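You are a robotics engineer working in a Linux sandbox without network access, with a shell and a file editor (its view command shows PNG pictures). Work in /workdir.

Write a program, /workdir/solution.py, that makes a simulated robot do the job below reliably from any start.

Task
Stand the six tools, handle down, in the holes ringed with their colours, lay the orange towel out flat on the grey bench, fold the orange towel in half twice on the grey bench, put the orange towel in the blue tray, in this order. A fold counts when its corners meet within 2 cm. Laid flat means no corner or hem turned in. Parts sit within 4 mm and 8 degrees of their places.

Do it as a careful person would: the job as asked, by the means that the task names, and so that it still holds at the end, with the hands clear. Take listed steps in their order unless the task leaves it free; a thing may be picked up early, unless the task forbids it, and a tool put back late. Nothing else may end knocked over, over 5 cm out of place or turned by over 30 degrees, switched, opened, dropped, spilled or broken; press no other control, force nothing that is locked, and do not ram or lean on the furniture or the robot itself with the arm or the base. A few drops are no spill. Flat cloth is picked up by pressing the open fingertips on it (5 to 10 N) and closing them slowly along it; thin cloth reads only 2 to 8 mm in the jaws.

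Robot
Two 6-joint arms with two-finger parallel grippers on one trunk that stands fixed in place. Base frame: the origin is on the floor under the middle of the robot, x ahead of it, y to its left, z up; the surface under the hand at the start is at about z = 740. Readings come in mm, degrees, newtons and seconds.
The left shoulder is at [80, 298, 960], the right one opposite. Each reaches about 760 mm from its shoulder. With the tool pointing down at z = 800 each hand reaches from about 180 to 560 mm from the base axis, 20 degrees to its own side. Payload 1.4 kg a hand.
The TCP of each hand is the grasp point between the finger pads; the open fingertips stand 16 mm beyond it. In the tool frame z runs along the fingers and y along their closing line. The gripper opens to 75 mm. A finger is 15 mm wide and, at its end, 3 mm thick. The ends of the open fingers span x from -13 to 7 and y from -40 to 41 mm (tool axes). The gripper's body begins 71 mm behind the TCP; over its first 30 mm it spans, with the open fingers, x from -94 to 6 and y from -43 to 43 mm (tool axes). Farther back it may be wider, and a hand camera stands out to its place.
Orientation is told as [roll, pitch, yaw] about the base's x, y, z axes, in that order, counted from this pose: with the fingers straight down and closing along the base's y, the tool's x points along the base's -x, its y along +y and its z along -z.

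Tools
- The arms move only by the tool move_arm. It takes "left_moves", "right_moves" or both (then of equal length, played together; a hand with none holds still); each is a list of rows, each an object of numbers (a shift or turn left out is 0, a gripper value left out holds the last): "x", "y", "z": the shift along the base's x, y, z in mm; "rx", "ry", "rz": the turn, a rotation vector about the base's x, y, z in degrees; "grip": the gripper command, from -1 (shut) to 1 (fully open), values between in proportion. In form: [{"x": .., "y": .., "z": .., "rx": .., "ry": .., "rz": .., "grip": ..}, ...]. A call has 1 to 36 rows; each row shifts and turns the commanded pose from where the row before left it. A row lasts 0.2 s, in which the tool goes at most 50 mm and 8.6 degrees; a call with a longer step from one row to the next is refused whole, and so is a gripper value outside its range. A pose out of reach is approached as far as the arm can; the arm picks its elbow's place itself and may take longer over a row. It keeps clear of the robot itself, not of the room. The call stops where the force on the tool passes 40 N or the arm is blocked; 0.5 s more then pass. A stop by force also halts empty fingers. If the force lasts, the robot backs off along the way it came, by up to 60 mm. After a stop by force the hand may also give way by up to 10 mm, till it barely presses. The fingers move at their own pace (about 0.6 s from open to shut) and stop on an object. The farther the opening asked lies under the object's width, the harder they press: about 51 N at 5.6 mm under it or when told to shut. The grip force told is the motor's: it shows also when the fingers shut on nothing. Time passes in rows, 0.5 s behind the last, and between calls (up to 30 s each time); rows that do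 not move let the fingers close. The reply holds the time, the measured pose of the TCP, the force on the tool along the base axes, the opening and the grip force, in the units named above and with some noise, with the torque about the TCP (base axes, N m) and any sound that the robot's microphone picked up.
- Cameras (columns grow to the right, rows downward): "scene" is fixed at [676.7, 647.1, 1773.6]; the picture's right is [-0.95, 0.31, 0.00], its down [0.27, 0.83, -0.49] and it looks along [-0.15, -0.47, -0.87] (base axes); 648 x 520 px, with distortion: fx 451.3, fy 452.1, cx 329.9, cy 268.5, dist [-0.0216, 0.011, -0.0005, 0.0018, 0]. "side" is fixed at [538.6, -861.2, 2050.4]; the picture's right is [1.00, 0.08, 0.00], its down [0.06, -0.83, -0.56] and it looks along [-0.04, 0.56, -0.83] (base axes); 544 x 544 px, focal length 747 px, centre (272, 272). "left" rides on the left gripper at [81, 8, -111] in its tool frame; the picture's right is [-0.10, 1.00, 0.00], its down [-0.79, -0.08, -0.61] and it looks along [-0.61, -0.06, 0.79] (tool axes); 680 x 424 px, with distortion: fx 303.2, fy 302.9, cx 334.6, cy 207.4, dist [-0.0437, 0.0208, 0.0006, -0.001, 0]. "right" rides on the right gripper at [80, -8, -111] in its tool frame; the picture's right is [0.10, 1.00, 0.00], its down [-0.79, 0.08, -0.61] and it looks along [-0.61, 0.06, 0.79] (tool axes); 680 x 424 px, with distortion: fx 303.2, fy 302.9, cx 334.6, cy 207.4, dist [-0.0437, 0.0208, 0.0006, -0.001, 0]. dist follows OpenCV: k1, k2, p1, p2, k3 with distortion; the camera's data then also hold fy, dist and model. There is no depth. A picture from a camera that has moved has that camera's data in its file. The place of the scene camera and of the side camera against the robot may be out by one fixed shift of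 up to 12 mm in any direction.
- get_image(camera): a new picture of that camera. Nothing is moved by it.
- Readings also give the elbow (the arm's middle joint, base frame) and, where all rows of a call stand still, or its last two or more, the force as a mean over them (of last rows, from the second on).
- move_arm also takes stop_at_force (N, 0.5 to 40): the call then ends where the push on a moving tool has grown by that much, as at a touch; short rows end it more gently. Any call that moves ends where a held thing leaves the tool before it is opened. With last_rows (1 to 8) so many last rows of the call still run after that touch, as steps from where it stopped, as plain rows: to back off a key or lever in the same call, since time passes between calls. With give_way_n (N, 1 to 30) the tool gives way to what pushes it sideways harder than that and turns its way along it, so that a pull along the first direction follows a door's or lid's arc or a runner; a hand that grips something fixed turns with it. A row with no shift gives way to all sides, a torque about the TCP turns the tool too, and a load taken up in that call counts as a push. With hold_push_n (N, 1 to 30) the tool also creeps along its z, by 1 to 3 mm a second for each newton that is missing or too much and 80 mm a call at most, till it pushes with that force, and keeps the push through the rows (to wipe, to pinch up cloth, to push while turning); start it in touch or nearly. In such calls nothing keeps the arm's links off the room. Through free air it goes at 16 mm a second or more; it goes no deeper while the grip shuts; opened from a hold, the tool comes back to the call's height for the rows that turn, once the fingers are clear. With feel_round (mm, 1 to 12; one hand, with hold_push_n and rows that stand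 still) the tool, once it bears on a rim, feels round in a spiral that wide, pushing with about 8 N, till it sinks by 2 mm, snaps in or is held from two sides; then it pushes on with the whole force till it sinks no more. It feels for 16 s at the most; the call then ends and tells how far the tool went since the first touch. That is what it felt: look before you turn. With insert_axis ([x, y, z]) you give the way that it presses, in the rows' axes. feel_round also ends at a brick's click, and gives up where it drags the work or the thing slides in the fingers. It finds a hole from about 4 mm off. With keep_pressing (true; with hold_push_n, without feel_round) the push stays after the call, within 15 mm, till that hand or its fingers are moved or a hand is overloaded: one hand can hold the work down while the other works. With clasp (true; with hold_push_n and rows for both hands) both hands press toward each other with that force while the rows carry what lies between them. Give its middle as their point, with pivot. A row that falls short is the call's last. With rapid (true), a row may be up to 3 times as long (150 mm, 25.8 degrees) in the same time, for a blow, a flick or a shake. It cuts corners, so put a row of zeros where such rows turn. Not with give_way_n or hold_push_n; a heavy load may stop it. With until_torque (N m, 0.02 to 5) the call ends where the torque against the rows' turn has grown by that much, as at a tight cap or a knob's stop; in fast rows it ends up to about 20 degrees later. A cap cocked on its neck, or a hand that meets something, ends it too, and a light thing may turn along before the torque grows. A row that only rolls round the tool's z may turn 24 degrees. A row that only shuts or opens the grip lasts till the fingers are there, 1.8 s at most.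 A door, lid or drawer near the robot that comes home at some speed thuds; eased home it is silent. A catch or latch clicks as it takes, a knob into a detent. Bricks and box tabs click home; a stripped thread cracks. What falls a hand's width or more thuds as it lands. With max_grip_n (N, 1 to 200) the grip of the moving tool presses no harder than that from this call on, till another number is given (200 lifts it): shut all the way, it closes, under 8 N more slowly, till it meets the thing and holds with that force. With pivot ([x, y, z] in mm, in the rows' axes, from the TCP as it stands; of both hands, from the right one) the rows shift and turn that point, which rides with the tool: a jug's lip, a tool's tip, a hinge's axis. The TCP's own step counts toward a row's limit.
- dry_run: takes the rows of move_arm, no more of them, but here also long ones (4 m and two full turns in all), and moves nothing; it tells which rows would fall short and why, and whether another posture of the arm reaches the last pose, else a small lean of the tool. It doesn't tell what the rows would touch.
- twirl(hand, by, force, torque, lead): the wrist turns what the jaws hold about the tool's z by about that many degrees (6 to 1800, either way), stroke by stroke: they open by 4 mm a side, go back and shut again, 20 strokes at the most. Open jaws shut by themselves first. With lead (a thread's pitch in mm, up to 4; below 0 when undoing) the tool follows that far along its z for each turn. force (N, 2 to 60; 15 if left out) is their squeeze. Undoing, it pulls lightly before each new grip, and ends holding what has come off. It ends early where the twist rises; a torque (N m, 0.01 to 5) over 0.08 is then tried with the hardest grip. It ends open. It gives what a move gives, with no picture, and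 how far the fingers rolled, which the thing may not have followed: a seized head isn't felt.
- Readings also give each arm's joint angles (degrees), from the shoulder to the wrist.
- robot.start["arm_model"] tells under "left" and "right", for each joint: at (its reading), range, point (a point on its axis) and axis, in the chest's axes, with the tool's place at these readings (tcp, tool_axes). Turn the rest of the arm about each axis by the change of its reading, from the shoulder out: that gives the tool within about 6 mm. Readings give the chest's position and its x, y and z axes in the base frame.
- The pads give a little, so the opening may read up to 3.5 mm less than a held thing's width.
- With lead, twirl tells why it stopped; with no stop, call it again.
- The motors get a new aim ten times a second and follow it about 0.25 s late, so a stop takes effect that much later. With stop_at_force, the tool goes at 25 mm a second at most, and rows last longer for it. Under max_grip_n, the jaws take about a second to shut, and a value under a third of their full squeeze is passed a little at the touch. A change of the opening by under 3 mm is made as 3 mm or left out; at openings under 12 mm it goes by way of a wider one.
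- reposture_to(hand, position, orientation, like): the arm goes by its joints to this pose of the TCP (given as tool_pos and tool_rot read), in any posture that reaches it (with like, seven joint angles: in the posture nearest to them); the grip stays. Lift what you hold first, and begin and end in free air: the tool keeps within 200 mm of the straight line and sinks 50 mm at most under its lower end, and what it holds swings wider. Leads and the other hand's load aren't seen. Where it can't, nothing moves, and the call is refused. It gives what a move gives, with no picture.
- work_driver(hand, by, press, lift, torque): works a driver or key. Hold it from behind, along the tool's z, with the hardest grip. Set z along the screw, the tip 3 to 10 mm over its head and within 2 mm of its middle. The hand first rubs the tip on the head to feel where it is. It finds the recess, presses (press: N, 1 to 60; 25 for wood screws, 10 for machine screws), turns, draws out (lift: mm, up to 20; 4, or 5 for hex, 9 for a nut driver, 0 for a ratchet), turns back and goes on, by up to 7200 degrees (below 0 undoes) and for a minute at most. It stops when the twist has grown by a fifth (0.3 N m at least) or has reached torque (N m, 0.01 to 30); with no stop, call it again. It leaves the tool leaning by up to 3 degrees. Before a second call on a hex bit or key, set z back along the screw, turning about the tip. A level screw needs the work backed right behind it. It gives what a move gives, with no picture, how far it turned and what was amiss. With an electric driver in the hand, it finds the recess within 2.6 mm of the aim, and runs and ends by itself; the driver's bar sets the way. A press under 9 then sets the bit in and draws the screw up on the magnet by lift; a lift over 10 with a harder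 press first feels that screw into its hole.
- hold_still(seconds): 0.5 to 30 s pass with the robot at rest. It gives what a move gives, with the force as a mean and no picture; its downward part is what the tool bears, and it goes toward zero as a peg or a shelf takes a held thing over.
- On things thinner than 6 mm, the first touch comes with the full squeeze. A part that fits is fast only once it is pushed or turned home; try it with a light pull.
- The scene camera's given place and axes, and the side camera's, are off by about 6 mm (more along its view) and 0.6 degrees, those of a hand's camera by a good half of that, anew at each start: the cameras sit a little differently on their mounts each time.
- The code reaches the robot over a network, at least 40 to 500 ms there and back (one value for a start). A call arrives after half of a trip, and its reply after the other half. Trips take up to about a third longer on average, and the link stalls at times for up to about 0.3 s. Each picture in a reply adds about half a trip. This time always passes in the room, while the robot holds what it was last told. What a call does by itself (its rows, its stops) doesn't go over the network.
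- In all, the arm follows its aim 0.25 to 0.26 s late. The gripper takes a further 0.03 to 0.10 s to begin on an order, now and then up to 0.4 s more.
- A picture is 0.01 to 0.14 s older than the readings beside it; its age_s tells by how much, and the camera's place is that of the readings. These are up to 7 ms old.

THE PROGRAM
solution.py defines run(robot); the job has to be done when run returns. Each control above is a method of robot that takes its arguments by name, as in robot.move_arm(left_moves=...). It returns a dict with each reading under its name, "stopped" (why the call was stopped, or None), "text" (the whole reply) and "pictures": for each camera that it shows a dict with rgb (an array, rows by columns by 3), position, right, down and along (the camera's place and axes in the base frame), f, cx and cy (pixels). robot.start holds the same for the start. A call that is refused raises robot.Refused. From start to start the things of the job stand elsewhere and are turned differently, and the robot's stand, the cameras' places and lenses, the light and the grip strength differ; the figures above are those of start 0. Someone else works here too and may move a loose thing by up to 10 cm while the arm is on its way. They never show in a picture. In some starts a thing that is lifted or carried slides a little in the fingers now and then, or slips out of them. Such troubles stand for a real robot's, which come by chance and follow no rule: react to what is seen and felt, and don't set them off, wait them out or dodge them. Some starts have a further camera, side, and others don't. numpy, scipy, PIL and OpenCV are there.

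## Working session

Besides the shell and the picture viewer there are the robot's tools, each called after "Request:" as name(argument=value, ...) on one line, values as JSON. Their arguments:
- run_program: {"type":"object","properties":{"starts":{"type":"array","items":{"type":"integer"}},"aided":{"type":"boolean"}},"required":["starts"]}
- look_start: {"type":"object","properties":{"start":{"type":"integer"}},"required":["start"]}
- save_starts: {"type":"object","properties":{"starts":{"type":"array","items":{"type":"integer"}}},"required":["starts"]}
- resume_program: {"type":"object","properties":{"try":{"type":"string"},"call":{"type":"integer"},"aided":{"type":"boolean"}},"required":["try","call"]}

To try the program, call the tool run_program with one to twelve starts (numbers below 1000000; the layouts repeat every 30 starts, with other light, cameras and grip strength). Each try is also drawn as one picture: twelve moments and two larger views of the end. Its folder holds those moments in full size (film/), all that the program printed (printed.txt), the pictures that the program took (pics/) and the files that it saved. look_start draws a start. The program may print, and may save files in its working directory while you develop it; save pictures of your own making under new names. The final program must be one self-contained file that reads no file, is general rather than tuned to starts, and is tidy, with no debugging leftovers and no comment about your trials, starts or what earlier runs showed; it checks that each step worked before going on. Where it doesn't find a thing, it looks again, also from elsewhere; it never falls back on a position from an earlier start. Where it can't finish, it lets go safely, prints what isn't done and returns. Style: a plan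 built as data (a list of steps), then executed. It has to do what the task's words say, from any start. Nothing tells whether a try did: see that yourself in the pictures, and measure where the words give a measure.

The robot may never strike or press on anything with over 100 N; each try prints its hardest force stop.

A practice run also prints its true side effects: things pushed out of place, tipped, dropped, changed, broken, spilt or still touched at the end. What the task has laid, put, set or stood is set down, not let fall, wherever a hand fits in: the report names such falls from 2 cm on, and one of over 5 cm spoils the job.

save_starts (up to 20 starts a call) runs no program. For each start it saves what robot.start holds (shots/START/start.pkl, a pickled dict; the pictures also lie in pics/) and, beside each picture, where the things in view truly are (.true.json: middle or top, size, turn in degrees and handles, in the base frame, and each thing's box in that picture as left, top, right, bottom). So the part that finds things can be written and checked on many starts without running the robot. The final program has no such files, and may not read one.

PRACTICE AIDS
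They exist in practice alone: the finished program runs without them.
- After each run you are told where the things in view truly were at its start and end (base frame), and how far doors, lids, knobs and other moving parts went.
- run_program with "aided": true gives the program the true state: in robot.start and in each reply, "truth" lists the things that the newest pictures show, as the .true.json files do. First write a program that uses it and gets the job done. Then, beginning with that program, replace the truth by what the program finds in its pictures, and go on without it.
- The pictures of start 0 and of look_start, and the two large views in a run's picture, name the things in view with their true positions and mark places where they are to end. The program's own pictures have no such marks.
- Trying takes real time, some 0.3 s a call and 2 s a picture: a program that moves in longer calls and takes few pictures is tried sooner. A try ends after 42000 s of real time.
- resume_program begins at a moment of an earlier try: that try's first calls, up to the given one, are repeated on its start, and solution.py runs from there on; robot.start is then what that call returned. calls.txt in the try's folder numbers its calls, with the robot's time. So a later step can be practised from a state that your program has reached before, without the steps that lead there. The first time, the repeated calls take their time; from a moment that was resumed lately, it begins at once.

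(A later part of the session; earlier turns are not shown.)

```bash
cd /workdir/dev; cat src/72_tray* src/74_flatten* src/90_plan*
```

```text
# ---------------------------------------------------------------- making room between the board and the tray

WALL_OPENING = 40.0


def find_tray(scene, views):
    """Finds the tray in the views or, failing that, from several places of the right hand."""
    for xy in ((450, -320), (330, -300), (560, -330), (450, -150), (450, -480), None):
        if fit_tray(scene, views):
            return
        views = [look(scene, 'right')] if xy and look_at(scene.rig, scene.rig.right, at_height(xy, BENCH), 430) else []
    raise Failure('the tray is not in view')


def wall_grip(scene, goal, towel):
    """The hand's pose, in the tray's frame, that takes a wall clear of the towel and can take it to the goal."""
    tray, arm, options = scene.tray, scene.rig.right, []
    for normal, (out, half) in zip((0, 90, 180, 270), (TRAY_HALF, TRAY_HALF[::-1]) * 2):
        for s in np.arange(-120, 121, 20):
            point = (out - TRAY_WALL / 2) * along(normal) + s * along(normal + 90)
            near_towel = (length(towel.cells - tray.to_base(point)[:2]) < 45).any()
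            options += [(0.15 * abs(s) + 0.6 * abs(lean) + 15 * (normal % 180 == 0) + 100 * near_towel, tips_at(point + 13 * UP, hand_axes(normal + yaw, lean)))
                        for yaw in (-90, 90) for lean in (0, 10, 20, 30, -10) if abs(s) < half - 25]
    for _, grip in sorted(options, key=lambda option: option[0]):
        poses = [raised(chain(frame, grip), lift) for frame in (tray.pose, goal) for lift in (0, 70)]
        if all(arm.slack(pose) > SLACK_WANTED for pose in poses) and all(scene.room(arm, pose, WALL_OPENING, but=tray) > 12 for pose in poses):
            return grip
    raise Failure('the hand cannot get at the tray')


def shift_tray(scene, goal, towel):
    """Slides the tray by its wall to the goal."""
    rig, arm, before = scene.rig, scene.rig.right, scene.tray.pose
    grip = wall_grip(scene, goal, towel)
    travel(scene, {arm: raised(scene.tray.placed(grip), 70)}, {arm: WALL_OPENING}, rest=4)
    view = look(scene, 'right')
    DUMP('wall', [view])
    if not fit_tray(scene, [view]) or length(scene.tray.pose[0] - before[0]) > 20:
        raise Failure('the tray has moved')
    tray = scene.tray
    rig.move({arm: [raised(tray.placed(grip), 30)]}, speed=90, rest=2)
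    rig.settle({arm: raised(tray.placed(grip), 30)}, 2.5, tries=2)
    rig.move({arm: [tray.placed(grip)]}, speed=50, rest=2)
    rig.grip([arm], [26, 13, 0], rest=2)
    LOG('  wall', arm.width, grip[0], goal[0], arm.force)
    if 0.8 < arm.width < 9:
        held = chain(undo(arm.pose), tray.pose)
        rig.move({arm: [raised(chain(goal, undo(held)), 2)]}, speed=60, rest=3)
        moved = chain(arm.pose, held)
        scene.tray = Tray(level_pose(moved[0], heading(moved[1][:, 0])))
        scene.tray_moved += np.append(moved[0][:2] - tray.pose[0][:2], wrap(scene.tray.yaw - tray.yaw))
    let_go(scene, {arm: [2 * UP, 70 * UP]}, 30)


def plan_workplace(scene):
    """Chooses where the towel is to lie; returns where the tray has to go for that, or None."""
    board, tray = scene.board.to_base(board_outline()), scene.tray
    left, right = min(board[:, 1].min(), scene.stand.to_base(box_corners((STAND_X - 27, -110, 0), (STAND_X + 27, 110, 0)))[:, 1].min()), tray.corners[:, 1].max()
    half = TOWEL_WIDTH / 2
    y = min(left - half - 28, max(right + half + 62, 0))
    scene.workplace = np.array([np.clip(min(board[:, 0].min(), tray.corners[:, 0].min()) + 8, 245, 272), y])
    LOG('workplace', scene.workplace, left, right)
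    if right > y - half - 45:
        return level_pose((tray.pose[0][0], min(y - half - 62 - TRAY_HALF[1], tray.pose[0][1])), 0)
    return None


def make_room(scene):
    """Sees to it that the towel has room to lie flat; returns fresh views of the bench."""
    rig = scene.rig
    for _ in range(4):
        views = overview(scene, [rig.left, rig.right])
        DUMP('over', views)
        find_tray(scene, views[1:3])
        goal = plan_workplace(scene)
        if goal is None:
            return views
        try:
            shift_tray(scene, goal, towel_footprint(views))
        except Failure as failure:
            LOG('TROUBLE', failure)
    raise Failure('the tray leaves no room for the towel')


def return_tray(scene):
    """Puts the tray back if it had to make much room."""
    rig = scene.rig
    for _ in range(4):
        if length(scene.tray_moved[:2]) < 20 and abs(scene.tray_moved[2]) < 10:
            return
        views = overview(scene, [rig.right])
        find_tray(scene, views[:2])
        try:
            shift_tray(scene, level_pose(scene.tray.pose[0][:2] - scene.tray_moved[:2], scene.tray.yaw - scene.tray_moved[2]), towel_footprint(views, BENCH + 15))
        except Failure as failure:
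            LOG('TROUBLE', failure)
    raise Failure('the tray is not back in its place')


# ---------------------------------------------------------------- laying the towel flat
# Hung by one corner, the towel shows the opposite one; held by both and trailed, it shows the other two.
# Held by a hem and trailed, it lays the opposite hem out clean. Places are given against the workplace.

EDGE_INSET = TIP_DEPTH / np.sqrt(2)
# Throws: how far out and how high the hands are, row by row. They swing the hanging towel out and drop it, so that its end cannot tuck under.
THROW_END = (168, 490), (202, 497), (278, 500), (320, 500), (318, 495), (280, 460), (247, 396), (220, 325), (197, 290)
THROW_FLAPS = (330, 290), (283, 275), (243, 252), (208, 220), (173, 187), (138, 155), (100, 120)
THROW_NEAR = (298, 422), (290, 431), (216, 427), (138, 434), (135, 435), (188, 371), (209, 297), (216, 236), (222, 213)
THROW_FAR = (180, 420), (235, 426), (320, 432), (375, 430), (375, 420), (345, 385), (310, 315), (275, 245), (230, 195), (195, 170)
HEM_SPAN = 250.0  # between hands that hold a short hem taut by its corners


def find_towel(scene, views):
    """The towel's footprint in the views or, failing that, as the hands see it from other places."""
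    for xy in ((450, -250), (600, -50), (450, 250), (300, 60), (450, -480), None):
        footprint = towel_footprint(views)
        if footprint.box() is not None:
            return footprint
        if xy:
            arm = scene.rig.left if xy[1] > 0 else scene.rig.right
            withdraw(scene.rig)
            views = [look(scene, arm.name)] if look_at(scene.rig, arm, at_height(xy, BENCH), 430) else []
    raise Failure('it is nowhere to be seen')


def pick_up(scene, footprint):
    """Takes the towel by a tip or, if it lies folded or tips have not served, by its upper layer; returns the hand that has it."""
    rig, middle = scene.rig, at_height(footprint.cells.mean(0), BENCH)
    ends = [footprint.end_toward(a) for a in range(0, 360, 45)] + footprint.tips()
    within = [Tip(end.point + 50 * along(end.inward), end.inward, SHAPELESS) for end in ends]
    scene.pickups += 1
    layered = scene.pickups % 4 == 0 or footprint.is_packet()
    for tips in [ends] * (not layered) + [within, [Tip(middle, a, SHAPELESS) for a in range(0, 360, 90)]]:
        options = [(tip_pose(scene, arm, tip)[0] + 400 * tip.flaw - 0.6 * length(tip.point - middle) + 60 * (arm is rig.left)
                    + layered * 0.5 * (tip.point - middle) @ along(135), arm, tip) for tip in tips for arm in (rig.right, rig.left)]
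        _, arm, tip = min(options, key=lambda option: option[0])
        try:
            take_tip(scene, arm, tip)
            return arm
        except Failure as failure:
            LOG('TROUBLE', failure, CORNERS())
            put_down(scene, [arm])
            travel(scene, {arm: rest_pose(arm)})
    raise Failure('neither hand gets hold of the towel')


def throw(scene, ways, rows):
    """Plays a throw; ways turns its rows into the hands' ways."""
    draw(scene, ways(rows[:1]), speed=110, rest=6)
    LOG('  hang', *[arm.width for arm in scene.rig.arms.values()], CORNERS())
    t = _STATE['t']
    draw(scene, ways(rows[1:]), speed=None)
    LOG('  thrown', _STATE['t'] - t, len(rows), *[tips_of(arm.pose) - at_height(scene.workplace, BENCH) for arm in ways(rows)], CORNERS())


def side_by_side(scene, y, gap, inward, rows):
    """Both hands' ways through these distances and heights; the cloth runs from the right hand in the inward heading, and mirrored from the left."""
    return {arm: [((x, y + arm.side * gap / 2, height), -inward * arm.side) for x, height in rows] for arm in scene.rig.arms.values()}


def stretch(scene):
    """Lifts the towel with both hands and draws them apart until it is taut; returns how far apart they are then."""
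    def span():
        return length(tips_of(scene.rig.left.pose) - tips_of(scene.rig.right.pose))

    draw(scene, side_by_side(scene, -25, np.clip(span(), 215, 380), 90, [(200, 200), (270, 300)]), rest=0)
    for gap in (285, 380, 470):
        if gap > span() + 30:
            draw(scene, side_by_side(scene, -25, gap, 90, [(270, 300)]), speed=70, rest=2)
            LOG('  stretch', gap, span(), *[x for arm in scene.rig.arms.values() for x in (arm.width, arm.force)], CORNERS())
            if span() < gap - 18:
                break
    return span()


def trail(scene, arm):
    """Lets the towel hang from one hand and trails it on the bench; returns its end or, if that hung short, its cleanest tip."""
    other, inward = scene.rig.other(arm), -40 * arm.side

    def ways(rows):
        return {arm: [(np.array([25, 170 * arm.side, height]) + out * along(inward), inward) for out, height in rows]}

    travel(scene, {other: rest_pose(other)}, rest=0)
    draw(scene, ways([(230, 250), (THROW_END[0][0], 440)]), speed=150, rest=0)
    throw(scene, ways, THROW_END)
    draw(scene, ways([(0, 190)]))
    views = overview(scene, [other])
    DUMP('trail', views)
    footprint, hand = towel_footprint(views), at_height(tips_of(arm.pose), BENCH)
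    tips = [footprint.end_toward(inward)]
    LOG('  trail', tips_of(arm.pose), *tips[0], length(tips[0].point - hand), CORNERS())
    if length(tips[0].point - hand) < 300:
        tips += [tip for tip in footprint.tips() if length(tip.point - hand) > 130 and tip_pose(scene, other, tip)[0] < 120]
    return min(tips, key=lambda tip: 700 * tip.flaw - length(tip.point - hand))


def take_diagonal(scene, footprint):
    """Takes the towel by a tip, and then by its end, hand over hand, until they hold opposite corners; returns how far apart these are."""
    arm = pick_up(scene, footprint)
    for _ in range(4):
        other = scene.rig.other(arm)
        take_tip(scene, other, trail(scene, arm))
        span = stretch(scene)
        if span > 385:
            return span
        let_go(scene, {arm: [np.array([0, -10 * arm.side, 0]), np.array([0, 50 * arm.side, 50])]}, 50)
        arm = other
    raise Failure('the towel does not hang out')


def trade_corner(scene, span):
    """Trails the towel by its diagonal; the hand that is farther from the free corner then takes that one, which puts a short hem between the hands."""
    rig, middle = scene.rig, at_height((scene.workplace[0] + 240, 0), BENCH)
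    throw(scene, partial(side_by_side, scene, -25, span - 8, 90), THROW_FLAPS)
    draw(scene, side_by_side(scene, -scene.workplace[1], span - 15, 90, [(25, 75)]), speed=110, rest=3)
    views = [look(scene, name) for name in [*SIDES, *rig.fixed]]
    DUMP('tips', views)
    footprint = towel_footprint(views)
    tips = [tip for tip in footprint.tips() if length(tip.point - middle) < 170] + [footprint.end_toward(0, middle)]
    tip = min(tips, key=lambda tip: 400 * tip.flaw - tip.point[0])
    arm = max(rig.arms.values(), key=lambda arm: length(tips_of(arm.pose) - tip.point))
    LOG('  flaps', arm.name, [(t.point[:2].astype(int).tolist(), round(float(t.flaw), 2)) for t in tips], CORNERS())
    put_down(scene, [arm])
    take_tip(scene, arm, tip)


def near_hem(scene, footprint):
    """The left and the right tip of a short hem that lies toward the robot and in reach, or None."""
    rig, found = scene.rig, []
    tips = [tip for tip in footprint.tips() if tip.flaw < 0.4] + [footprint.end_toward(a) for a in (135, -135)]
    for left in tips:
        for right in tips:
            span, run = length(left.point - right.point), heading(right.point - left.point)
            angles = wrap(np.array([left.inward - run, run + 180 - right.inward]))
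            if 235 < span < 325 and abs(wrap(run + 90)) < 40 and abs(angles - 45).max() < 40:
                cost = max(tip_pose(scene, rig.left, left)[0], tip_pose(scene, rig.right, right)[0])
                LOG('  hem', left.point, right.point, span, angles, left.flaw, right.flaw, cost, footprint.area)
                found += [(left.flaw + right.flaw + (abs(span - 292) + abs(angles - 45).sum()) / 100, left, right)] * bool(cost < 150)
    return min(found, key=lambda hem: hem[0])[1:] if found and footprint.area > 0.55 * TOWEL_LENGTH * TOWEL_WIDTH else None


def lay_near(scene, inward):
    """Throws the towel toward the robot by the held hem, so that the other hem lies clean and near."""
    ways = partial(side_by_side, scene, -25, HEM_SPAN, inward)
    draw(scene, ways([(230, 200), (THROW_NEAR[0][0], 380)]), rest=0)
    throw(scene, ways, THROW_NEAR)
    draw(scene, ways([(335, 190), (335, 35)]))
    LOG('  AWAY', 2, scene.workplace, CORNERS())
    let_go(scene, dict.fromkeys(scene.rig.arms.values(), [8 * UP, 110 * UP]), 50)


def lay_far(scene):
    """Throws the towel out by the held hem, and draws it flat toward the robot."""
    ways = partial(side_by_side, scene, -4, HEM_SPAN, 20)
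    draw(scene, ways([(171, 200), (THROW_FAR[0][0], 380)]), rest=0)
    throw(scene, ways, THROW_FAR)
    draw(scene, side_by_side(scene, -4, HEM_SPAN, 45, [(EDGE_INSET + 55, 45), (EDGE_INSET, 10)]), speed=90, rest=2)
    LOG('  TOWARD', 3, scene.workplace, CORNERS())
    let_go(scene, {arm: [np.array([-3, 3 * arm.side, 6]), np.array([-12, 12 * arm.side, 70])] for arm in scene.rig.arms.values()}, 40)


def smooth(scene):
    """Strokes that end of the spread towel outward which is farther from where it should lie."""
    rig, corners = scene.rig, scene.towel
    shifts = rectangle(scene.workplace + [TOWEL_LENGTH / 2 - 2, 0], 0, (TOWEL_LENGTH / 2 + 8, TOWEL_WIDTH / 2 + 2)) - corners
    shifts[:, 0] = [min(shifts[0, 0], -3), min(shifts[1, 0], -3), max(shifts[2, 0], 3), max(shifts[3, 0], 3)]
    strokes = {}
    for arm, k in zip((rig.left, rig.right), max(([0, 1], [3, 2]), key=lambda end: length(shifts[end]).max())):
        inward, across = unit(corners[3 - k] - corners[k]), unit(corners[k ^ 1] - corners[k])
        points, shift = corners[k] + 35 * across + np.outer(np.arange(40, 200, 5), inward), shifts[k] * min(1, 65 / length(shifts[k]))
        point = points[(length(points + shift - arm_base(arm.side)[:2]) < SLIDE_REACH).argmax()]
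        ends = [at_height(p, BENCH + LAYER) for p in (point, point + shift)]
        R = free_pose(scene, arm, max(ends, key=lambda p: length(p - arm_base(arm.side))), hand_axes(heading(ends[0] - arm_base(arm.side)) - 35 * arm.side), 0)[1]
        strokes[arm] = [(p, R) for p in ends]
    LOG('  SMOOTH', 'near' if k == 1 else 'far', *[x[0][:2] for s in strokes.values() for x in s], CORNERS())
    slide(scene, strokes)


def lies_flat(scene, views):
    """Whether the towel lies flat, and on the workplace."""
    return lies_as(FLAT, scene, views) and length(scene.towel[:2].mean(0) - scene.workplace) < 35 and abs(frame_yaw(scene.towel)) < 6


def lay_flat(scene):
    """Spreads the towel out on the workplace, whatever state it is in.

    A spread towel is smoothed and a near hem is thrown out; if that does not do, the towel is turned end for end, and at last taken up anew."""
    arms, hems, strokes = list(scene.rig.arms.values()), 0, 0
    for _ in range(30):
        views = make_room(scene)
        if lies_flat(scene, views):
            return
        LOG('UNFLAT', REPORT())
        if _STATE['t'] > VAR.get('until', 1e9): break
        footprint = find_towel(scene, views)
        strokes = strokes + 1 if strokes < 4 and lies_as(SPREAD, scene, views) and length(scene.towel[:2].mean(0) - scene.workplace) < 90 else 0
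        try:
            if strokes:
                smooth(scene)
                continue
            hem = near_hem(scene, footprint) if hems < 7 else None
            hems = hems + 1 if hem else 0
            if not hem:
                trade_corner(scene, take_diagonal(scene, footprint))
                lay_near(scene, 160)
            elif all([take_tip(scene, arm, tip) for arm, tip in zip(arms, hem)]) and hems % 4:
                lay_far(scene)
            else:
                lay_near(scene, 20)
        except TROUBLES as failure:
            print('Taking the towel up again: %s.' % failure)
            LOG('TROUBLE', failure, CORNERS(), '' if isinstance(failure, Failure) else traceback.format_exc())
            put_down(scene, arms)
    raise Failure('it does not come to lie flat')


# ---------------------------------------------------------------- the plan
# A step's check, if it has one, tells from fresh views of the bench whether its result holds.

Step = namedtuple('Step', 'name action check tries')


def build_plan(scene):
    """The tools from the middle of the board outward, then the towel."""
    colours = sorted(COLOURS, key=lambda colour: abs(NOTCH_X[scene.board.notches[colour]] + 12))
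    return [Step('stand the %s tool in its hole' % colour, partial(stand_tool, colour=colour), None, 1) for colour in colours] + [
        Step('lay the towel flat', lay_flat, lies_flat, 12),
        Step('fold the towel in half', partial(fold_over, fold=FIRST_FOLD), lies_halved, 12),
        Step('turn the towel lengthwise', turn_towel, lies_turned, 24),
        Step('fold the towel in half again', partial(fold_over, fold=SECOND_FOLD), partial(lies_folded, QUARTERED), 9),
        Step('put the towel in the tray', put_in_tray, lies_in_tray, 5),
        Step('put the tray back', return_tray, None, 2),
        Step('see that all tools stand', check_tools, None, 2)]


def attempt(name, action, *arguments):
    """The result of an action, True if it has none, or False if it fails."""
    try:
        result = action(*arguments)
    except TROUBLES as trouble:
        print('Could not %s: %s.' % (name, trouble))
        LOG('TROUBLE', trouble, CORNERS(), '' if isinstance(trouble, Failure) else traceback.format_exc())
        return False
    return True if result is None else result


def inspect(scene):
    """Frees both hands and returns fresh views of the bench."""
    arms = list(scene.rig.arms.values())
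    put_down(scene, arms)
    views = overview(scene, arms)
    DUMP('after', views)
    fit_tray(scene, views[1:3])
    return views


def execute(scene, plan):
    """Works through the plan, going back as far as a failed step has undone earlier ones; returns the steps left undone."""
    used, k, missed = dict.fromkeys(plan, 0), 0, 0
    while k < len(plan) and used[plan[k]] < plan[k].tries:
        step = plan[k]
        used[step] += 1
        LOG('STEP', step.name)
        worked = attempt(step.name, step.action, scene)
        if not step.check:
            k += worked
            CHECKPOINT(step.name, scene)
            continue
        views = attempt('look at the bench', inspect, scene)
        if not views:
            withdraw(scene.rig)
            views = attempt('look at the bench', inspect, scene)
        if not views:
            break
        if worked and attempt('check the towel', step.check, scene, views):
            LOG('DONE', step.name, REPORT(), STACK())
            CHECKPOINT(step.name, scene)
            k, missed = k + 1, 0
        else:
            LOG('NOT DONE', step.name, REPORT(), STACK())
            CHECKPOINT('not ' + step.name, scene)
            if _STATE['t'] > VAR.get('until', 1e9): return plan[k:]
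            missed += 1
            while plan[k - 1].check and not (missed < 4 and attempt('check the towel', plan[k - 1].check, scene, views)):
                k -= 1
    return plan[k:]


def run(robot):
    robot = Spy(robot); VAR.update(MAIN_VAR)
    scene = Scene(robot)
    if attempt('find the tools', survey, scene):
        CHECKPOINT('surveyed', scene)
        undone = [step.name for step in execute(scene, build_plan(scene))]
    else:
        undone = ['the whole job']
    attempt('take the hands clear', withdraw, scene.rig)
    LOG('LEFT', undone, REPORT())
    print('Not done: %s.' % '; '.join(undone) if undone else 'All done.')
```

```bash
cd /workdir/dev; cat src/76_fold*; cat devlib.py; cat t9.py t12.py full.py build.sh
```

```text
# ---------------------------------------------------------------- folding the towel
# A state of the towel: its height at the near, right, far and left side, the bounds of its length (along x) and width,
# how far a corner may be missing, the area that creases may cover, and the corners at which folded corners have to meet.

State = namedtuple('State', 'heights least most lack creases meeting')
SPREAD = State((LAYER,) * 4, (345, 270), (430, 315), 20, np.inf, ())
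FLAT = State((LAYER,) * 4, (398, 285), (430, 312), 14, 400, ())
HALVED = State((16, 12, 12, 12), (188, 275), (225, 328), 24, np.inf, (2, 3))
TURNED = State((12, 12, 12, 16), (275, 188), (328, 225), 24, np.inf, (1, 2))
QUARTERED = State((24, 22, 22, 26), (132, 178), (172, 230), 34, np.inf, (2,))
CORNERS_MEET = 20.0

HEM_INSET = 21.0
HOVER = 60.0  # the height from which a hand looks at its corner
# A fold: the state before it; how far the hands lean and roll for the pinch, how deep and hard they take the hem and how far they go along with it;
# how high they draw the hem, the length that is laid over, how far they roll to lay it down and how far they may part;
# and where each hand ends, ahead and to the left of the place on the far hem that matches its grip.
Fold = namedtuple('Fold', 'state lean opening depth force follow lift radius roll stretch ends release')
# The first fold lays its upper layer a little to the left, which the thickness of the second takes back.
FIRST_FOLD = Fold(FLAT, 8.0, 54.0, 42.0, 4.0, 0.0, 250.0, 168.0, 0.0, 25.0, {'left': (-38, 15, 0), 'right': (-45, 10, 0)}, ((12, 6), (52, 8), (58, 80)))
SECOND_FOLD = Fold(TURNED, 21.0, 62.0, 53.0, 8.0, 28.0, 116.0, 111.0, 15.0, 8.0, {'left': (-37, -3, 0), 'right': (-38, -5, 0)}, ((22, 0), (26, 14), (62, 14), (66, 80)))
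OWN_CORNERS = {'left': (0, 3), 'right': (1, 2)}  # the near and the far one


def corner_gap(view, corner, outward, floor, top):
    """How far the corner of the uppermost layer lies back from the corner of the whole stack; layers end where the shading steps."""
    plan = Plan(corner[:2] - 110, corner[:2] + 110, 1.0)
    shading = cv2.GaussianBlur(plan.lay(view, np.log(view.rgb[..., 0].astype(np.float32) + 10), top), (0, 0), 1.0)
    even, ends = length(np.dstack(np.gradient(shading))) < 0.02, []
    for z, mask in ((top, even), ((floor + top) / 2, True)):
        mask = mask & (plan.lay(view, view.towel.astype(np.float32), z) > 0.5) & (length(plan.xy - corner[:2]) < 110)
        cells = plan.xy[largest_patch(cv2.morphologyEx(mask.astype(np.uint8), cv2.MORPH_OPEN, disc(4)) > 0)]
        if len(cells) < 1000:
            return np.inf
        out = cells @ along(outward)[:2]
        ends.append(cells[out > out.max() - 2].mean(0))
    step_width = 4.0
    return length(np.maximum(abs((ends[1] - ends[0]) @ rz(outward - 45)[:2, :2]) - step_width, 0))


def lies_as(state, scene, views):
    """Whether the towel lies as a full, smooth rectangle of this state's size; notes its corners."""
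    footprint = towel_footprint(views, BENCH + np.mean(state.heights) / 2)
    box = footprint.box()
    if box is None:
        return False
    scene.towel, seen, share = fit_towel(views, box, state.heights, 0.08)
    sizes = sizes_of(scene.towel).reshape(2, 2)[:, ::-1]
    lack, creased = footprint.lack_at(scene.towel), footprint.creased_within(scene.towel, 0)
    LOG('  slab', scene.towel.astype(int).tolist(), sizes.ravel().round(), share, 'lack', lack, 'creased', creased, CORNERS())
    return (sizes > state.least).all() and (sizes < state.most).all() and share > 0.68 and lack.max() < state.lack and creased < state.creases


def lies_folded(state, scene, views):
    """Whether the towel lies in this state, with its corners meeting."""
    if not lies_as(state, scene, views):
        return False
    seen_by = {view.name: view for view in views}
    gaps = [corner_gap(seen_by['left' if k in OWN_CORNERS['left'] else 'right'], scene.towel[k], frame_yaw(scene.towel) + 135 + 90 * k, BENCH, BENCH + state.heights[2])
            for k in state.meeting]
    LOG('  GAPS', np.array(gaps), STACK())
    return max(gaps) < CORNERS_MEET


def sight_corner(view, state, corners, k):
    """One of the towel's corners, refitted to the rims close by it."""
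    uv = rim_of(view, view.towel, view.tray)
    close = length(view.on_level(uv, BENCH + LAYER)[:, :2] - corners[k]) < 80
    fitted, seen, share = fit_slab([(view, uv[close])], corners, state.heights, 1.0)
    LOG('  corner', view.name, k, fitted[k], fitted[k] - corners[k], seen, share)
    return at_height(fitted[k] if min(seen[k], seen[k - 1]) > 20 else corners[k], BENCH)


def sight_towel(scene, arm, state, k):
    """One of the towel's corners and the heading of its sides, as the hand above that corner sees them."""
    view = look(scene, arm.name)
    DUMP('hover', [view])
    corners, seen, share = fit_towel([view], scene.towel, state.heights, 0.15)
    LOG('  sight', arm.name, (corners - scene.towel).round().tolist(), seen, share)
    if share < 0.55 or min(seen[k], seen[k - 1]) < 30 or length(corners - scene.towel).min() > 22:
        raise Failure('the towel has moved')
    return sight_corner(view, state, corners, k), frame_yaw(corners)


def check_grips(scene, grips, opening):
    for arm, pose in grips.items():
        if arm.slack(pose) < 0 or scene.room(arm, pose, opening) < 3:
            raise Failure('the %s hand cannot get at the towel' % arm.name)


def hem_axes(fold, arm, ahead, roll=0.0):
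    return turn(roll * along(ahead + 90)) @ hand_axes(ahead - 90 * arm.side, fold.lean)


def take_hem(scene, fold):
    """Pinches the near hem by its corners; returns the heading across it, and how far from its side of the towel each hand has it."""
    arms, ahead = scene.rig.arms.values(), heading(scene.towel[1] - scene.towel[0]) + 90

    def grips_at(corners):
        grips = {arm: tips_at(corner + rz(ahead) @ [fold.depth - fold.opening / 2, -arm.side * HEM_INSET, 0], hem_axes(fold, arm, ahead, -3)) for arm, corner in corners.items()}
        check_grips(scene, grips, fold.opening)
        return grips

    grips = grips_at({arm: at_height(scene.towel[OWN_CORNERS[arm.name][0]], BENCH) for arm in arms})
    travel(scene, {arm: raised(grip, HOVER) for arm, grip in grips.items()}, dict.fromkeys(arms, fold.opening), rest=4)
    corners = {arm: sight_towel(scene, arm, fold.state, OWN_CORNERS[arm.name][0])[0] for arm in arms}
    if fold.state is FLAT: ORDER()
    pinch(scene.rig, {arm: (pose, shifted(pose, fold.follow * along(ahead))) for arm, pose in grips_at(corners).items()}, fold.opening, fold.force)
    check_holding(arms)
    LOG('  held', *[x for arm in arms for x in ((tips_of(arm.pose) - corners[arm]) @ rz(ahead), arm.width)], STACK())
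    return ahead, {arm: (tips_of(arm.pose) - corners[arm]) @ along(ahead + 90) for arm in arms}


def sight_hem(scene, fold, arm, middle, ahead):
    """The last strip of what lies on the bench ahead of the hands, as this hand sees it; None if its hem does not lie clean."""
    view = look(scene, arm.name)
    DUMP('apex', [view])
    footprint, width = towel_footprint([view]), sizes_of(scene.towel)[2]
    forth, across = ((footprint.cells - middle[:2]) @ rz(ahead)[:2, :2]).T
    if (abs(across) < width / 2).sum() < 500:
        return None
    strip = rectangle(middle + (np.percentile(forth[abs(across) < width / 2], 99) - 45) * along(ahead), ahead, (45, width / 2))
    corners, seen, share = fit_towel([view], strip, fold.state.heights, 0.12)
    lack = footprint.lack_at(corners[2:])
    LOG('  apex', arm.name, arm.width, corners[2:].round().tolist(), (corners - strip)[2:].round().tolist(), seen, share, 'lack', lack, CORNERS())
    return corners if seen[2] > 60 and lack.max() < 6 + fold.state.lack else None


def fold_over(scene, fold):
    """Lifts the near hem, which draws the far one into reach, and lays it onto that one, each hand by the sight of its own corner."""
    rig, arms = scene.rig, scene.rig.arms.values()
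    ahead, insets = take_hem(scene, fold)
    held = {arm: at_height(tips_of(arm.pose), BENCH) for arm in arms}
    middle, gap = sum(held.values()) / 2, length(held[rig.left] - held[rig.right])

    def carry_hem(points, way, speed):
        carry_cloth(scene, {arm: [(point + s * along(ahead) + z * UP, hem_axes(fold, arm, ahead, roll)) for s, z, roll in way] for arm, point in points.items()}, speed, rest=4)

    def ends_for(corners):
        ends = {arm: corner + rz(ahead) @ fold.ends[arm.name] + insets[arm] * along(ahead + 90) for arm, corner in corners.items()}
        ends[rig.left] -= max(length(ends[rig.left] - ends[rig.right]) - gap - fold.stretch, 0) * along(ahead + 90)
        return ends

    back = np.clip(scene.workplace[0] + 12 - middle[0], -70, 10)
    carry_hem({arm: point + 3 * arm.side * along(ahead + 90) for arm, point in held.items()}, [(0, 60, 0), (back, fold.lift, 0), (back, fold.radius, 0)], 110)
    strips = [strip for arm in arms for strip in [sight_hem(scene, fold, arm, middle, ahead)] if strip is not None]
    if not strips:
        raise Failure('the far hem does not lie clean')
    strip = np.mean(strips, 0)
    ahead = heading(strip[3] - strip[2]) - 90
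    carry_hem(ends_for({arm: at_height(strip[OWN_CORNERS[arm.name][1]], BENCH) for arm in arms}), [(-0.84 * fold.radius, 1.02 * fold.radius, 0), (-45, HOVER, fold.roll)], 90)
    views = [look(scene, arm.name) for arm in arms]
    DUMP('near', views)
    ends = ends_for({arm: sight_corner(view, fold.state, strip, OWN_CORNERS[arm.name][1]) for arm, view in zip(arms, views)})
    carry_hem(ends, [(0, 10 + fold.state.heights[2], fold.roll)], 60)
    LOG('  before', *[x for arm in ends for x in (tips_of(arm.pose) - ends[arm], arm.width)], STACK())
    rig.settle({arm: tips_at(end + (10 + fold.state.heights[2]) * UP, arm.pose[1]) for arm, end in ends.items()}, 2.0, 16 * UP, (1, 1, 0.3), tries=3)
    LOG('  down', *[x for arm in ends for x in (ends[arm][:2], (tips_of(arm.pose) - ends[arm]), arm.width)], 'gap', gap, length(ends[rig.left] - ends[rig.right]), STACK())
    let_go(scene, dict.fromkeys(arms, [s * along(ahead) + z * UP for s, z in fold.release]), 50)


def lies_halved(scene, views):
    return lies_as(TURNED, scene, views) or lies_folded(HALVED, scene, views)


def turning_left(scene):
    """The turn and the shift that bring the halved towel lengthwise onto the workplace."""
    corners, sizes = scene.towel, sizes_of(scene.towel)
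    angle = wrap(-frame_yaw(corners) + 90 * (sizes[0] > sizes[1]) + 45, 180) - 45
    return angle, scene.workplace + [TOWEL_WIDTH / 2 + 12, 0] - corners.mean(0)


def lies_turned(scene, views):
    if not lies_as(TURNED, scene, views):
        return False
    angle, shift = turning_left(scene)
    return abs(angle) < 10 and -30 < shift[0] < 20 and abs(shift[1]) < 30


def turn_towel(scene):
    """Slides the halved towel round by two fingertips until it lies lengthwise."""
    angle, shift = turning_left(scene)
    middle, radius = at_height(scene.towel.mean(0), BENCH + 2 * LAYER), 120.0
    start, angle = 33 - angle, 1.05 * angle
    LOG('  TURN', angle, shift, start, STACK())
    slide(scene, {arm: [(middle + s * at_height(shift, 0) + arm.side * (radius + s * abs(angle) / 30) * along(start + s * angle), hand_axes(start + s * angle - 85))
                        for s in np.linspace(0, 1, 2 + int(abs(angle) / 18))] for arm in scene.rig.arms.values()})


# ---------------------------------------------------------------- putting the towel in the tray
# The folded towel is carried by the corner at which its own four corners lie, so that these cannot part.

PACKET_OPENING, PACKET_DEPTH, HANG_HEIGHT = 64.0, 48.0, 272.0
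# The way by which it is laid down: the distance from where the hand ends, the height, and the hand's roll.
LANDING = (190, HANG_HEIGHT, 12), (180, 200, 12), (120, 150, 12), (50, 80, 15), (10, 35, 20), (0, 14, 20)


def packet_axes(inward, roll):
    """The right hand's axes across the folded towel's corner, rolled so that the outer finger stands lower."""
    return turn(-roll * along(inward + 90)) @ hand_axes(inward - 90, 6)


def take_packet(scene):
    """Pinches the folded towel by its open corner, with the outer finger on the bench, and lifts it until it hangs."""
    rig, arm = scene.rig, scene.rig.right

    def grip_at(corner, yaw):
        inward = yaw + 135
        point = corner + rz(inward) @ [PACKET_DEPTH - PACKET_OPENING / 2, 6, 0]
        grip = tips_at(point + PACKET_OPENING / 2 * np.sin(np.radians(14)) * UP, packet_axes(inward, 14)), tips_at(point + 27 * along(inward), packet_axes(inward, 30))
        check_grips(scene, {arm: raised(grip[0], 4)}, PACKET_OPENING)
        return grip

    travel(scene, {arm: raised(grip_at(at_height(scene.towel[2], BENCH), frame_yaw(scene.towel))[0], 80), rig.left: rest_pose(rig.left)}, {arm: PACKET_OPENING}, rest=4)
    corner, yaw = sight_towel(scene, arm, QUARTERED, 2)
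    pinch(rig, {arm: grip_at(corner, yaw)}, PACKET_OPENING, 9.0)
    check_holding([arm])
    tips, inward = tips_of(arm.pose), yaw + 135
    LOG('  HELD', arm.width, (tips - corner) @ rz(inward), ((STACK() - tips) @ rz(inward)).round().tolist())
    carry_cloth(scene, {arm: [(tips + s * along(inward) + z * UP, packet_axes(inward, 12)) for s, z in ((10, 60), (60, 150), (110, HANG_HEIGHT))]}, speed=100, rest=2)
    LOG('  HUNG', arm.width, ((STACK() - tips_of(arm.pose)) @ rz(inward)).round().tolist())


def lay_packet(scene, frame, way, rest):
    """Takes the hanging towel along a part of the way by which it comes to lie lengthwise about the origin of a frame."""
    arm, end, inward = scene.rig.right, frame[0] + frame[1] @ [-76, -49, TRAY_FLOOR], heading(frame[1][:, 0]) + 45
    carry_cloth(scene, {arm: [(end + s * along(inward) + z * UP, packet_axes(inward, roll)) for s, z, roll in way]}, speed=100, rest=rest)
    LOG('  IN', arm.width, (tips_of(arm.pose) - end) @ rz(inward), ((STACK() - end) @ rz(inward)).round().tolist())
    return inward


def put_in_tray(scene):
    """Lays the folded towel into the tray, which is looked at anew while the towel hangs over it."""
    rig = scene.rig
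    take_packet(scene)
    lay_packet(scene, scene.tray.pose, LANDING[:1], 4)
    views = [look(scene, name) for name in ['right', *rig.fixed]]
    DUMP('lifted', views)
    fit_tray(scene, views)
    inward = lay_packet(scene, scene.tray.pose, LANDING, 2)
    let_go(scene, {rig.right: [s * along(inward) + z * UP for s, z in ((-10, 10), (-50, 22), (-56, 90))]}, 50)


def lies_in_tray(scene, views):
    """Whether the towel lies within the tray's walls and has kept its shape, as seen from above."""
    find_tray(scene, views[1:3])
    look_at(scene.rig, scene.rig.right, scene.tray.pose[0], 400)
    views = [look(scene, 'right')]
    DUMP('intray', views)
    fit_tray(scene, views)
    footprint = towel_footprint(views, BENCH + 22)
    box = footprint.box()
    if box is None:
        return False
    beyond, sizes = np.percentile(outside_sides(scene.tray.corners, footprint.cells).max(1), 99.5), np.sort(sizes_of(box)[:2])
    LOG('  in tray', footprint.area, sizes, footprint.area / sizes.prod(), beyond, scene.tray.to_local(at_height(box.mean(0), BENCH)), frame_yaw(box) - scene.tray.yaw, scene.tray.pose[0], scene.tray.yaw, CORNERS())
    LOG('  TRAY GAP', corner_gap(views[0], box[1], frame_yaw(box) - 135, BENCH + TRAY_FLOOR, BENCH + 32), STACK())
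    return beyond < 2 and (sizes > QUARTERED.least).all() and (sizes < np.add(QUARTERED.most, 12)).all() and footprint.area > 0.78 * sizes.prod()


# ======== development helpers (not part of the final program)
import copy, os, pickle, time, traceback
np.set_printoptions(precision=1, suppress=True, linewidth=220)
_STATE = dict(t=0.0, calls=0, truth={}, n=0)
def LOG(*a):
    with open('log.txt', 'a') as f:
        print('%6.1f #%d' % (_STATE['t'], _STATE['calls']), *[round(float(x), 2) if isinstance(x, (float, np.floating)) else x for x in a], file=f)
def SAVE(name, image):
    _STATE['n'] += 1
    cv2.imwrite('d%03d_%s.png' % (_STATE['n'], name), np.ascontiguousarray(image[..., ::-1]) if image.ndim == 3 else image)
def DUMP(name, thing):
    _STATE['n'] += 1
    pickle.dump(thing, open('d%03d_%s.pkl' % (_STATE['n'], name), 'wb'))
def TRUTH(name):
    return _STATE['truth'].get(name)
def ALIAS():
    import sys, types
    m = types.ModuleType('<run_path>'); m.__dict__.update(globals()); sys.modules['<run_path>'] = m
def _slim(self):
    d = dict(self.__dict__); d.pop('lab', None); d['free'] = d['free'].astype(np.uint8); return d
def _fat(self, d):
    self.__dict__.update(d); self.free = self.free.astype(np.float32); self.lab = cv2.cvtColor(self.rgb.astype(np.float32) / 255, cv2.COLOR_RGB2Lab)
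View.__getstate__, View.__setstate__ = _slim, _fat
class Spy:
    def __init__(self, robot):
        ALIAS()
        self._r = robot; self.start = robot.start; self.Refused = robot.Refused
        self._see(robot.start)
    def _see(self, r):
        _STATE['t'] = r.get('t', _STATE['t'])
        for o in r.get('truth', []):
            if 'top' in o: _STATE.setdefault('places', {})[o['name']] = o
            if 'centre' in o: _STATE['truth'][o['name']] = o
        odd = {k: v for k, v in r.items() if not any(s in k for s in ('tool_', 'ft_force', 'torque', 'gripper_', 'joint angles', 'elbow', 'chest', 'truth', 'pictures', 'text', 'arm_model', 'joints allow', 'mean force', 'taken', 'stops so far', 'stopped in')) and k != 't' and v}
        if odd: LOG('  REPLY', odd)
    def __getattr__(self, name):
        def call(**k):
            r = getattr(self._r, name)(**k)
            _STATE['calls'] += 1
            self._see(r)
            return r
        return call
def CHECKPOINT(tag, scene, *things):
    robot, scene.rig.robot = scene.rig.robot, None
    pickle.dump((scene, things), open('cp_%d.pkl' % _STATE['calls'], 'wb'))
    scene.rig.robot = robot
    LOG('checkpoint', tag)
def RESTORE(robot, path):
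    scene, things = pickle.load(open(path, 'rb'))
    scene.rig.robot = robot
    if getattr(scene, 'tray', None) is None:
        scene.tray = None
    _STATE['calls'] = int(path.split('_')[-1][:-4])
    return (scene, *things)
def TOWEL():
    o = TRUTH('orange towel')
    return np.array(o['own_corners'])
def SNAP(rig, tag, names=None):
    views = [rig.look(n) for n in (names or rig.fixed)]
    DUMP(tag, views)
    o = TRUTH('orange towel') or {}
    LOG('SNAP', _STATE['n'], tag, np.array(o.get('own_corners', [])).astype(int).tolist(), o.get('lies_open'), o.get('top_z'), {k: v for k, v in o.items() if k not in ('name', 'centre', 'corners', 'own_corners', 'lies_open', 'top_z', 'box')})
    return views
def TRUE_TRAY(scene):
    o = TRUTH('blue tray') or _STATE['places']['blue tray']
    scene.tray = Tray(level_pose(o.get('centre', o.get('top')), wrap(o['yaw'] + 90, 180)))
def P(*a): return np.array(a, float)
def two(rig, a, b, Ra, Rb):
    return {rig.left: (np.array(a, float), Ra), rig.right: (np.array(b, float), Rb)}
def go(rig, *steps, **k):
    LOG('   slack', [[round(a.slack(p)) for a, p in poses.items()] for poses in steps])
    rig.move({a: [poses[a] for poses in steps] for a in steps[0]}, **k)
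def VARIANT(base, variants):
    "the variant for this try, by the number of its folder"
    import glob
    n = max(int(os.path.basename(d)[:3]) for d in glob.glob('/workdir/runs/[0-9]*'))
    LOG('VARIANT', n, os.getcwd(), variants[(n - base) % len(variants)])
    return variants[(n - base) % len(variants)]
def CORNERS():
    o = TRUTH('orange towel') or {}
    return '| %s %s' % (str(np.array(o.get('own_corners', [])).astype(int).tolist()).replace(' ', ''), o.get('lies_open'))
VAR = {}
def REPORT():
    o = TRUTH('orange towel'); t = TRUTH('blue tray')
    if not o: return ''
    c = np.array(o['own_corners']); d = cdist(c[:, :2], c[:, :2]); order = c[:, 2].argsort()
    return 'open %s top %s pairs %s by height %s tray %s' % (o.get('lies_open'), o.get('top_z'), d[np.triu_indices(4, 1)].round(), (c[order] - c[order[0]] * [1, 1, 0]).astype(int).tolist(), t and (t['centre'], t['yaw']))
def AUTORESTORE(robot):
    import glob, re
    best = (1e9, None)
    for log in glob.glob('/workdir/runs/*/log.txt'):
        for t, n in re.findall(r'([\d.]+) #(\d+) checkpoint', open(log).read()):
            path = os.path.dirname(log) + '/cp_%s.pkl' % n
            if abs(float(t) - robot.start['t']) < 1.5 and os.path.exists(path):
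                s, _ = pickle.load(open(path, 'rb'))
                d = sum(length(forward(a.side, a.q)[0] - robot.start[a.name + '_tool_pos']) for a in s.rig.arms.values()) + abs(float(t) - robot.start['t'])
                best = min(best, (d, path))
    out = RESTORE(robot, best[1])
    LOG('restored', best)
    for a in out[0].rig.arms.values():
        a.read(robot.start)
    return out
def ORDER():
    "truth indices: A1 (lower, left), A2 (upper, left), B1 (lower, right), B2 (upper, right) of the halved towel"
    if not TRUTH('orange towel'): return
    c = TOWEL(); o = c[:, 0].argsort(); held, free = o[:2], o[2:]
    held = held[np.argsort(-c[held, 1])]; free = free[np.argsort(-c[free, 1])]
    VAR['order'] = [free[0], held[0], free[1], held[1]]
class _Rows(np.ndarray):
    def __str__(self): return '| ' + str(np.asarray(self).round(1).tolist()).replace(' ', '')
def STACK():
    return (TOWEL()[VAR['order']] if 'order' in VAR else np.zeros((4, 3))).view(_Rows)
def carries(scene):
    rig = scene.rig; r = VAR['rng']; arms = [rig.left, rig.right]
    def draw():
        VAR.update(rolls=[(16, 16), (14, 30)][r.integers(2)], force=int(r.choice([6, 9])))
        LOG('CARRY', VAR['rolls'], VAR['force'], STACK())
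    draw(); put_in_tray(scene)
def run(robot):
    robot = Spy(robot)
    scene = Scene(robot); rig = scene.rig
    survey(scene)
    scene.stand.filled = set(COLOURS); scene.board.lying = {}
    withdraw(rig)
    CHECKPOINT('surveyed', scene)
    r = np.random.default_rng(int(abs(robot.start['left_tool_pos'][0] * 10 + robot.start['right_tool_pos'][1] * 1000)))
    VAR.update(until=520, rng=r, turn=[(120, 33), (120, 33), (100, 42)][r.integers(3)])
    LOG(VAR)
    plan = build_plan(scene)[6:]
    plan[4] = plan[4]._replace(action=carries)
    left = execute(scene, [Step('', lambda s: 0, None, 1)] + plan)
    LOG('LEFT', [s.name for s in left])
def run(robot):
    robot = Spy(robot)
    scene, = AUTORESTORE(robot); rig = scene.rig
    c = TOWEL(); o = c[:, 0].argsort(); B, A = o[:2], o[2:]
    A = A[c[A, 2].argsort()]; B = B[c[B, 0].argsort()]
    VAR['order'] = [A[0], A[1], B[0], B[1]]
    v = VARIANT(79, VARIANTS); LOG('BEFORE', STACK())
    fold_over(scene, SECOND_FOLD._replace(**v))
    views = overview(scene, [rig.right]); DUMP('after', views)
    def show(tag, yaw):
        c = np.asarray(STACK()); LOG(tag, 'A2 B2 B1', ((c[[1, 3, 2]] - c[0]) @ rz(yaw))[:, :2].round().astype(int).tolist(), (c[[0, 1, 3, 2], 2] - 740).astype(int), 'max', cdist(c[:, :2], c[:, :2]).max())
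    LOG('END ok', lies_folded(QUARTERED, scene, views)); show('END', 0)
    put_in_tray(scene)
    look_at(rig, rig.right, scene.tray.pose[0], 330); DUMP('intray', [look(scene, 'right')])
    show('END tray', scene.tray.yaw - 90)
E_ = lambda s: {'left': (-s, 1, 0), 'right': (-s, -1, 0)}
PIN = ((22, 0), (26, 14), (62, 14), (66, 80))
VARIANTS = [dict(release=PIN),
            dict(opening=64, depth=56, follow=29, ends=E_(42)),
            dict(opening=64, depth=56, follow=29, ends=E_(42), release=PIN),
            dict(opening=54, depth=45, ends=E_(32), release=PIN),
            ]
MAIN_VAR = dict(until=1000)
#!/bin/bash
# usage: build.sh main.py
cd /workdir; cat dev/src/[0-9]*.py dev/devlib.py "$1" > solution.py && python3 -c "
import ast;ast.parse(open('/workdir/solution.py').read())" && date
```

```bash
cd /workdir; cat dev/s2.py; ls runs | tail -40; python3 dev/s2.py 083 078 077 2>&1 | tail -60
```

```text
import sys,re,glob,numpy as np,json
np.set_printoptions(precision=0,suppress=True,linewidth=200)
num=lambda s:np.array([float(x) for x in re.findall(r'-?\d+\.?\d*',s)])
I=lambda a:str(np.round(a).astype(int).tolist()).replace(' ','')
for which in (1,2):
  print('FOLD',which)
  for run in sys.argv[1:]:
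   for d in sorted(glob.glob(f'/workdir/runs/{run}_start*'),key=lambda d:int(d.split('start')[-1])):
    step=None; var=''
    for l in open(d+'/log.txt'):
        m=re.match(r'\s*([\d.]+) #(\d+)\s+(\S+)(.*)',l)
        if not m: continue
        t,n,key,rest=m.groups()
        if key=='STEP': step=1 if rest.endswith('in half') else 2 if rest.endswith('again') else None; got={}
        if key=='FOLDVAR': var=rest
        if step!=which: continue
        if key in('held','down'): h,c=rest.split('|'); got[key]=num(h),np.array(json.loads(c))
        if key in('DONE','NOT') and 'down' in got:
            C=np.array(json.loads(rest.split('| ')[-1])); h=got['held'][0]; v,D=got['down']
            tl=np.append(v[0:2]+v[2:4],0); tr=np.append(v[6:8]+v[8:10],0)
            s='%s %s %s held L%s %.1f R%s %.1f miss L%s R%s gap %d>%d'%(d.split('/')[-1].replace('_start',':'),var,key[0],I(h[:2]),h[3],I(h[4:6]),h[7],I(v[2:4]),I(v[8:10]),v[12],v[13])
            if which==1: s+=' | down A%s B%s | end A%s B%s'%(I(D[1]-[*D[0,:2],740]),I(D[3]-[*D[2,:2],740]),I(C[1]-[*C[0,:2],740]),I(C[3]-[*C[2,:2],740]))
            else: s+=' | down B2%s B1%s | end A2%s B2%s B1%s'%(I(D[3]-[*D[0,:2],740]),I(D[2]-[*D[0,:2],740]),I(C[1,:2]-C[0,:2]),I(C[3]-[*C[0,:2],740]),I(C[2]-[*C[0,:2],740]))
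            print(s)
066_start73
067_start73
068_start100
068_start104
068_start105
068_start107
068_start109
068_start90
068_start92
068_start94
068_start95
068_start96
068_start97
068_start99
069_start109
070_start109
071_start109
072_start109
073_start109
074_start107
075_start107
076_start107
077_start107
078_start107
079_start107
080_start107
081_start107
082_start107
083_start121
083_start123
083_start124
083_start125
083_start128
083_start130
083_start131
083_start132
083_start133
083_start134
083_start136
083_start138
FOLD 1
083:123  D held L[22,-24] 4.2 R[24,23] 4.4 miss L[-1,-2] R[1,2] gap 239>252 | down A[-35,8,20] B[-42,15,46] | end A[4,6,15] B[3,9,8]
083:123  D held L[21,-20] 3.1 R[22,25] 4.0 miss L[1,-1] R[2,1] gap 240>251 | down A[-39,2,38] B[-43,25,34] | end A[-5,5,13] B[-3,17,11]
083:125  N held L[22,-22] 4.5 R[27,18] 6.7 miss L[2,-4] R[6,3] gap 239>262 | down A[-38,4,22] B[-38,13,22] | end A[3,-4,13] B[-11,1,12]
083:125  D held L[22,-22] 3.8 R[20,21] 3.8 miss L[-1,-2] R[3,1] gap 246>254 | down A[-45,-13,41] B[-38,24,45] | end A[-13,3,14] B[4,15,8]
083:128  N held L[21,-23] 4.2 R[21,19] 6.3 miss L[-2,-1] R[0,2] gap 238>256 | down A[-38,5,25] B[-42,15,36] | end A[2,7,13] B[-3,9,12]
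083:138  D held L[23,-23] 4.4 R[21,26] 4.9 miss L[0,-1] R[1,0] gap 237>247 | down A[-38,-5,47] B[-33,22,20] | end A[3,11,6] B[9,18,18]
083:138  D held L[22,-20] 6.3 R[24,23] 2.7 miss L[1,-2] R[2,1] gap 243>252 | down A[-31,7,30] B[-37,33,41] | end A[0,7,7] B[3,18,11]
FOLD 2
083:123  N held L[42,-24] 11.2 R[39,23] 7.0 miss L[0,0] R[1,1] gap 139>141 | down B2[-37,8,63] B1[-44,3,41] | end A2[6,-4] B2[9,-8,21] B1[-22,-4,33]
083:123  D held L[40,-25] 12.1 R[48,27] 6.6 miss L[-1,-2] R[0,1] gap 148>153 | down B2[-41,15,36] B1[-38,11,36] | end A2[7,7] B2[8,9,26] B1[-4,2,31]
083:125  D held L[46,-25] 12.5 R[43,24] 9.0 miss L[-1,0] R[0,0] gap 138>146 | down B2[-40,-2,60] B1[-52,5,29] | end A2[7,11] B2[2,-12,12] B1[-11,-8,21]
083:138  N held L[43,-26] 12.0 R[55,27] 4.8 miss L[0,0] R[0,0] gap 130>135 | down B2[-24,-9,41] B1[-31,4,30] | end A2[13,1] B2[10,-10,12] B1[-10,1,34]
083:138  D held L[44,-26] 11.6 R[40,24] 7.4 miss L[2,-1] R[1,0] gap 147>153 | down B2[-24,5,63] B1[-33,-1,30] | end A2[7,2] B2[24,7,17] B1[10,0,24]
```

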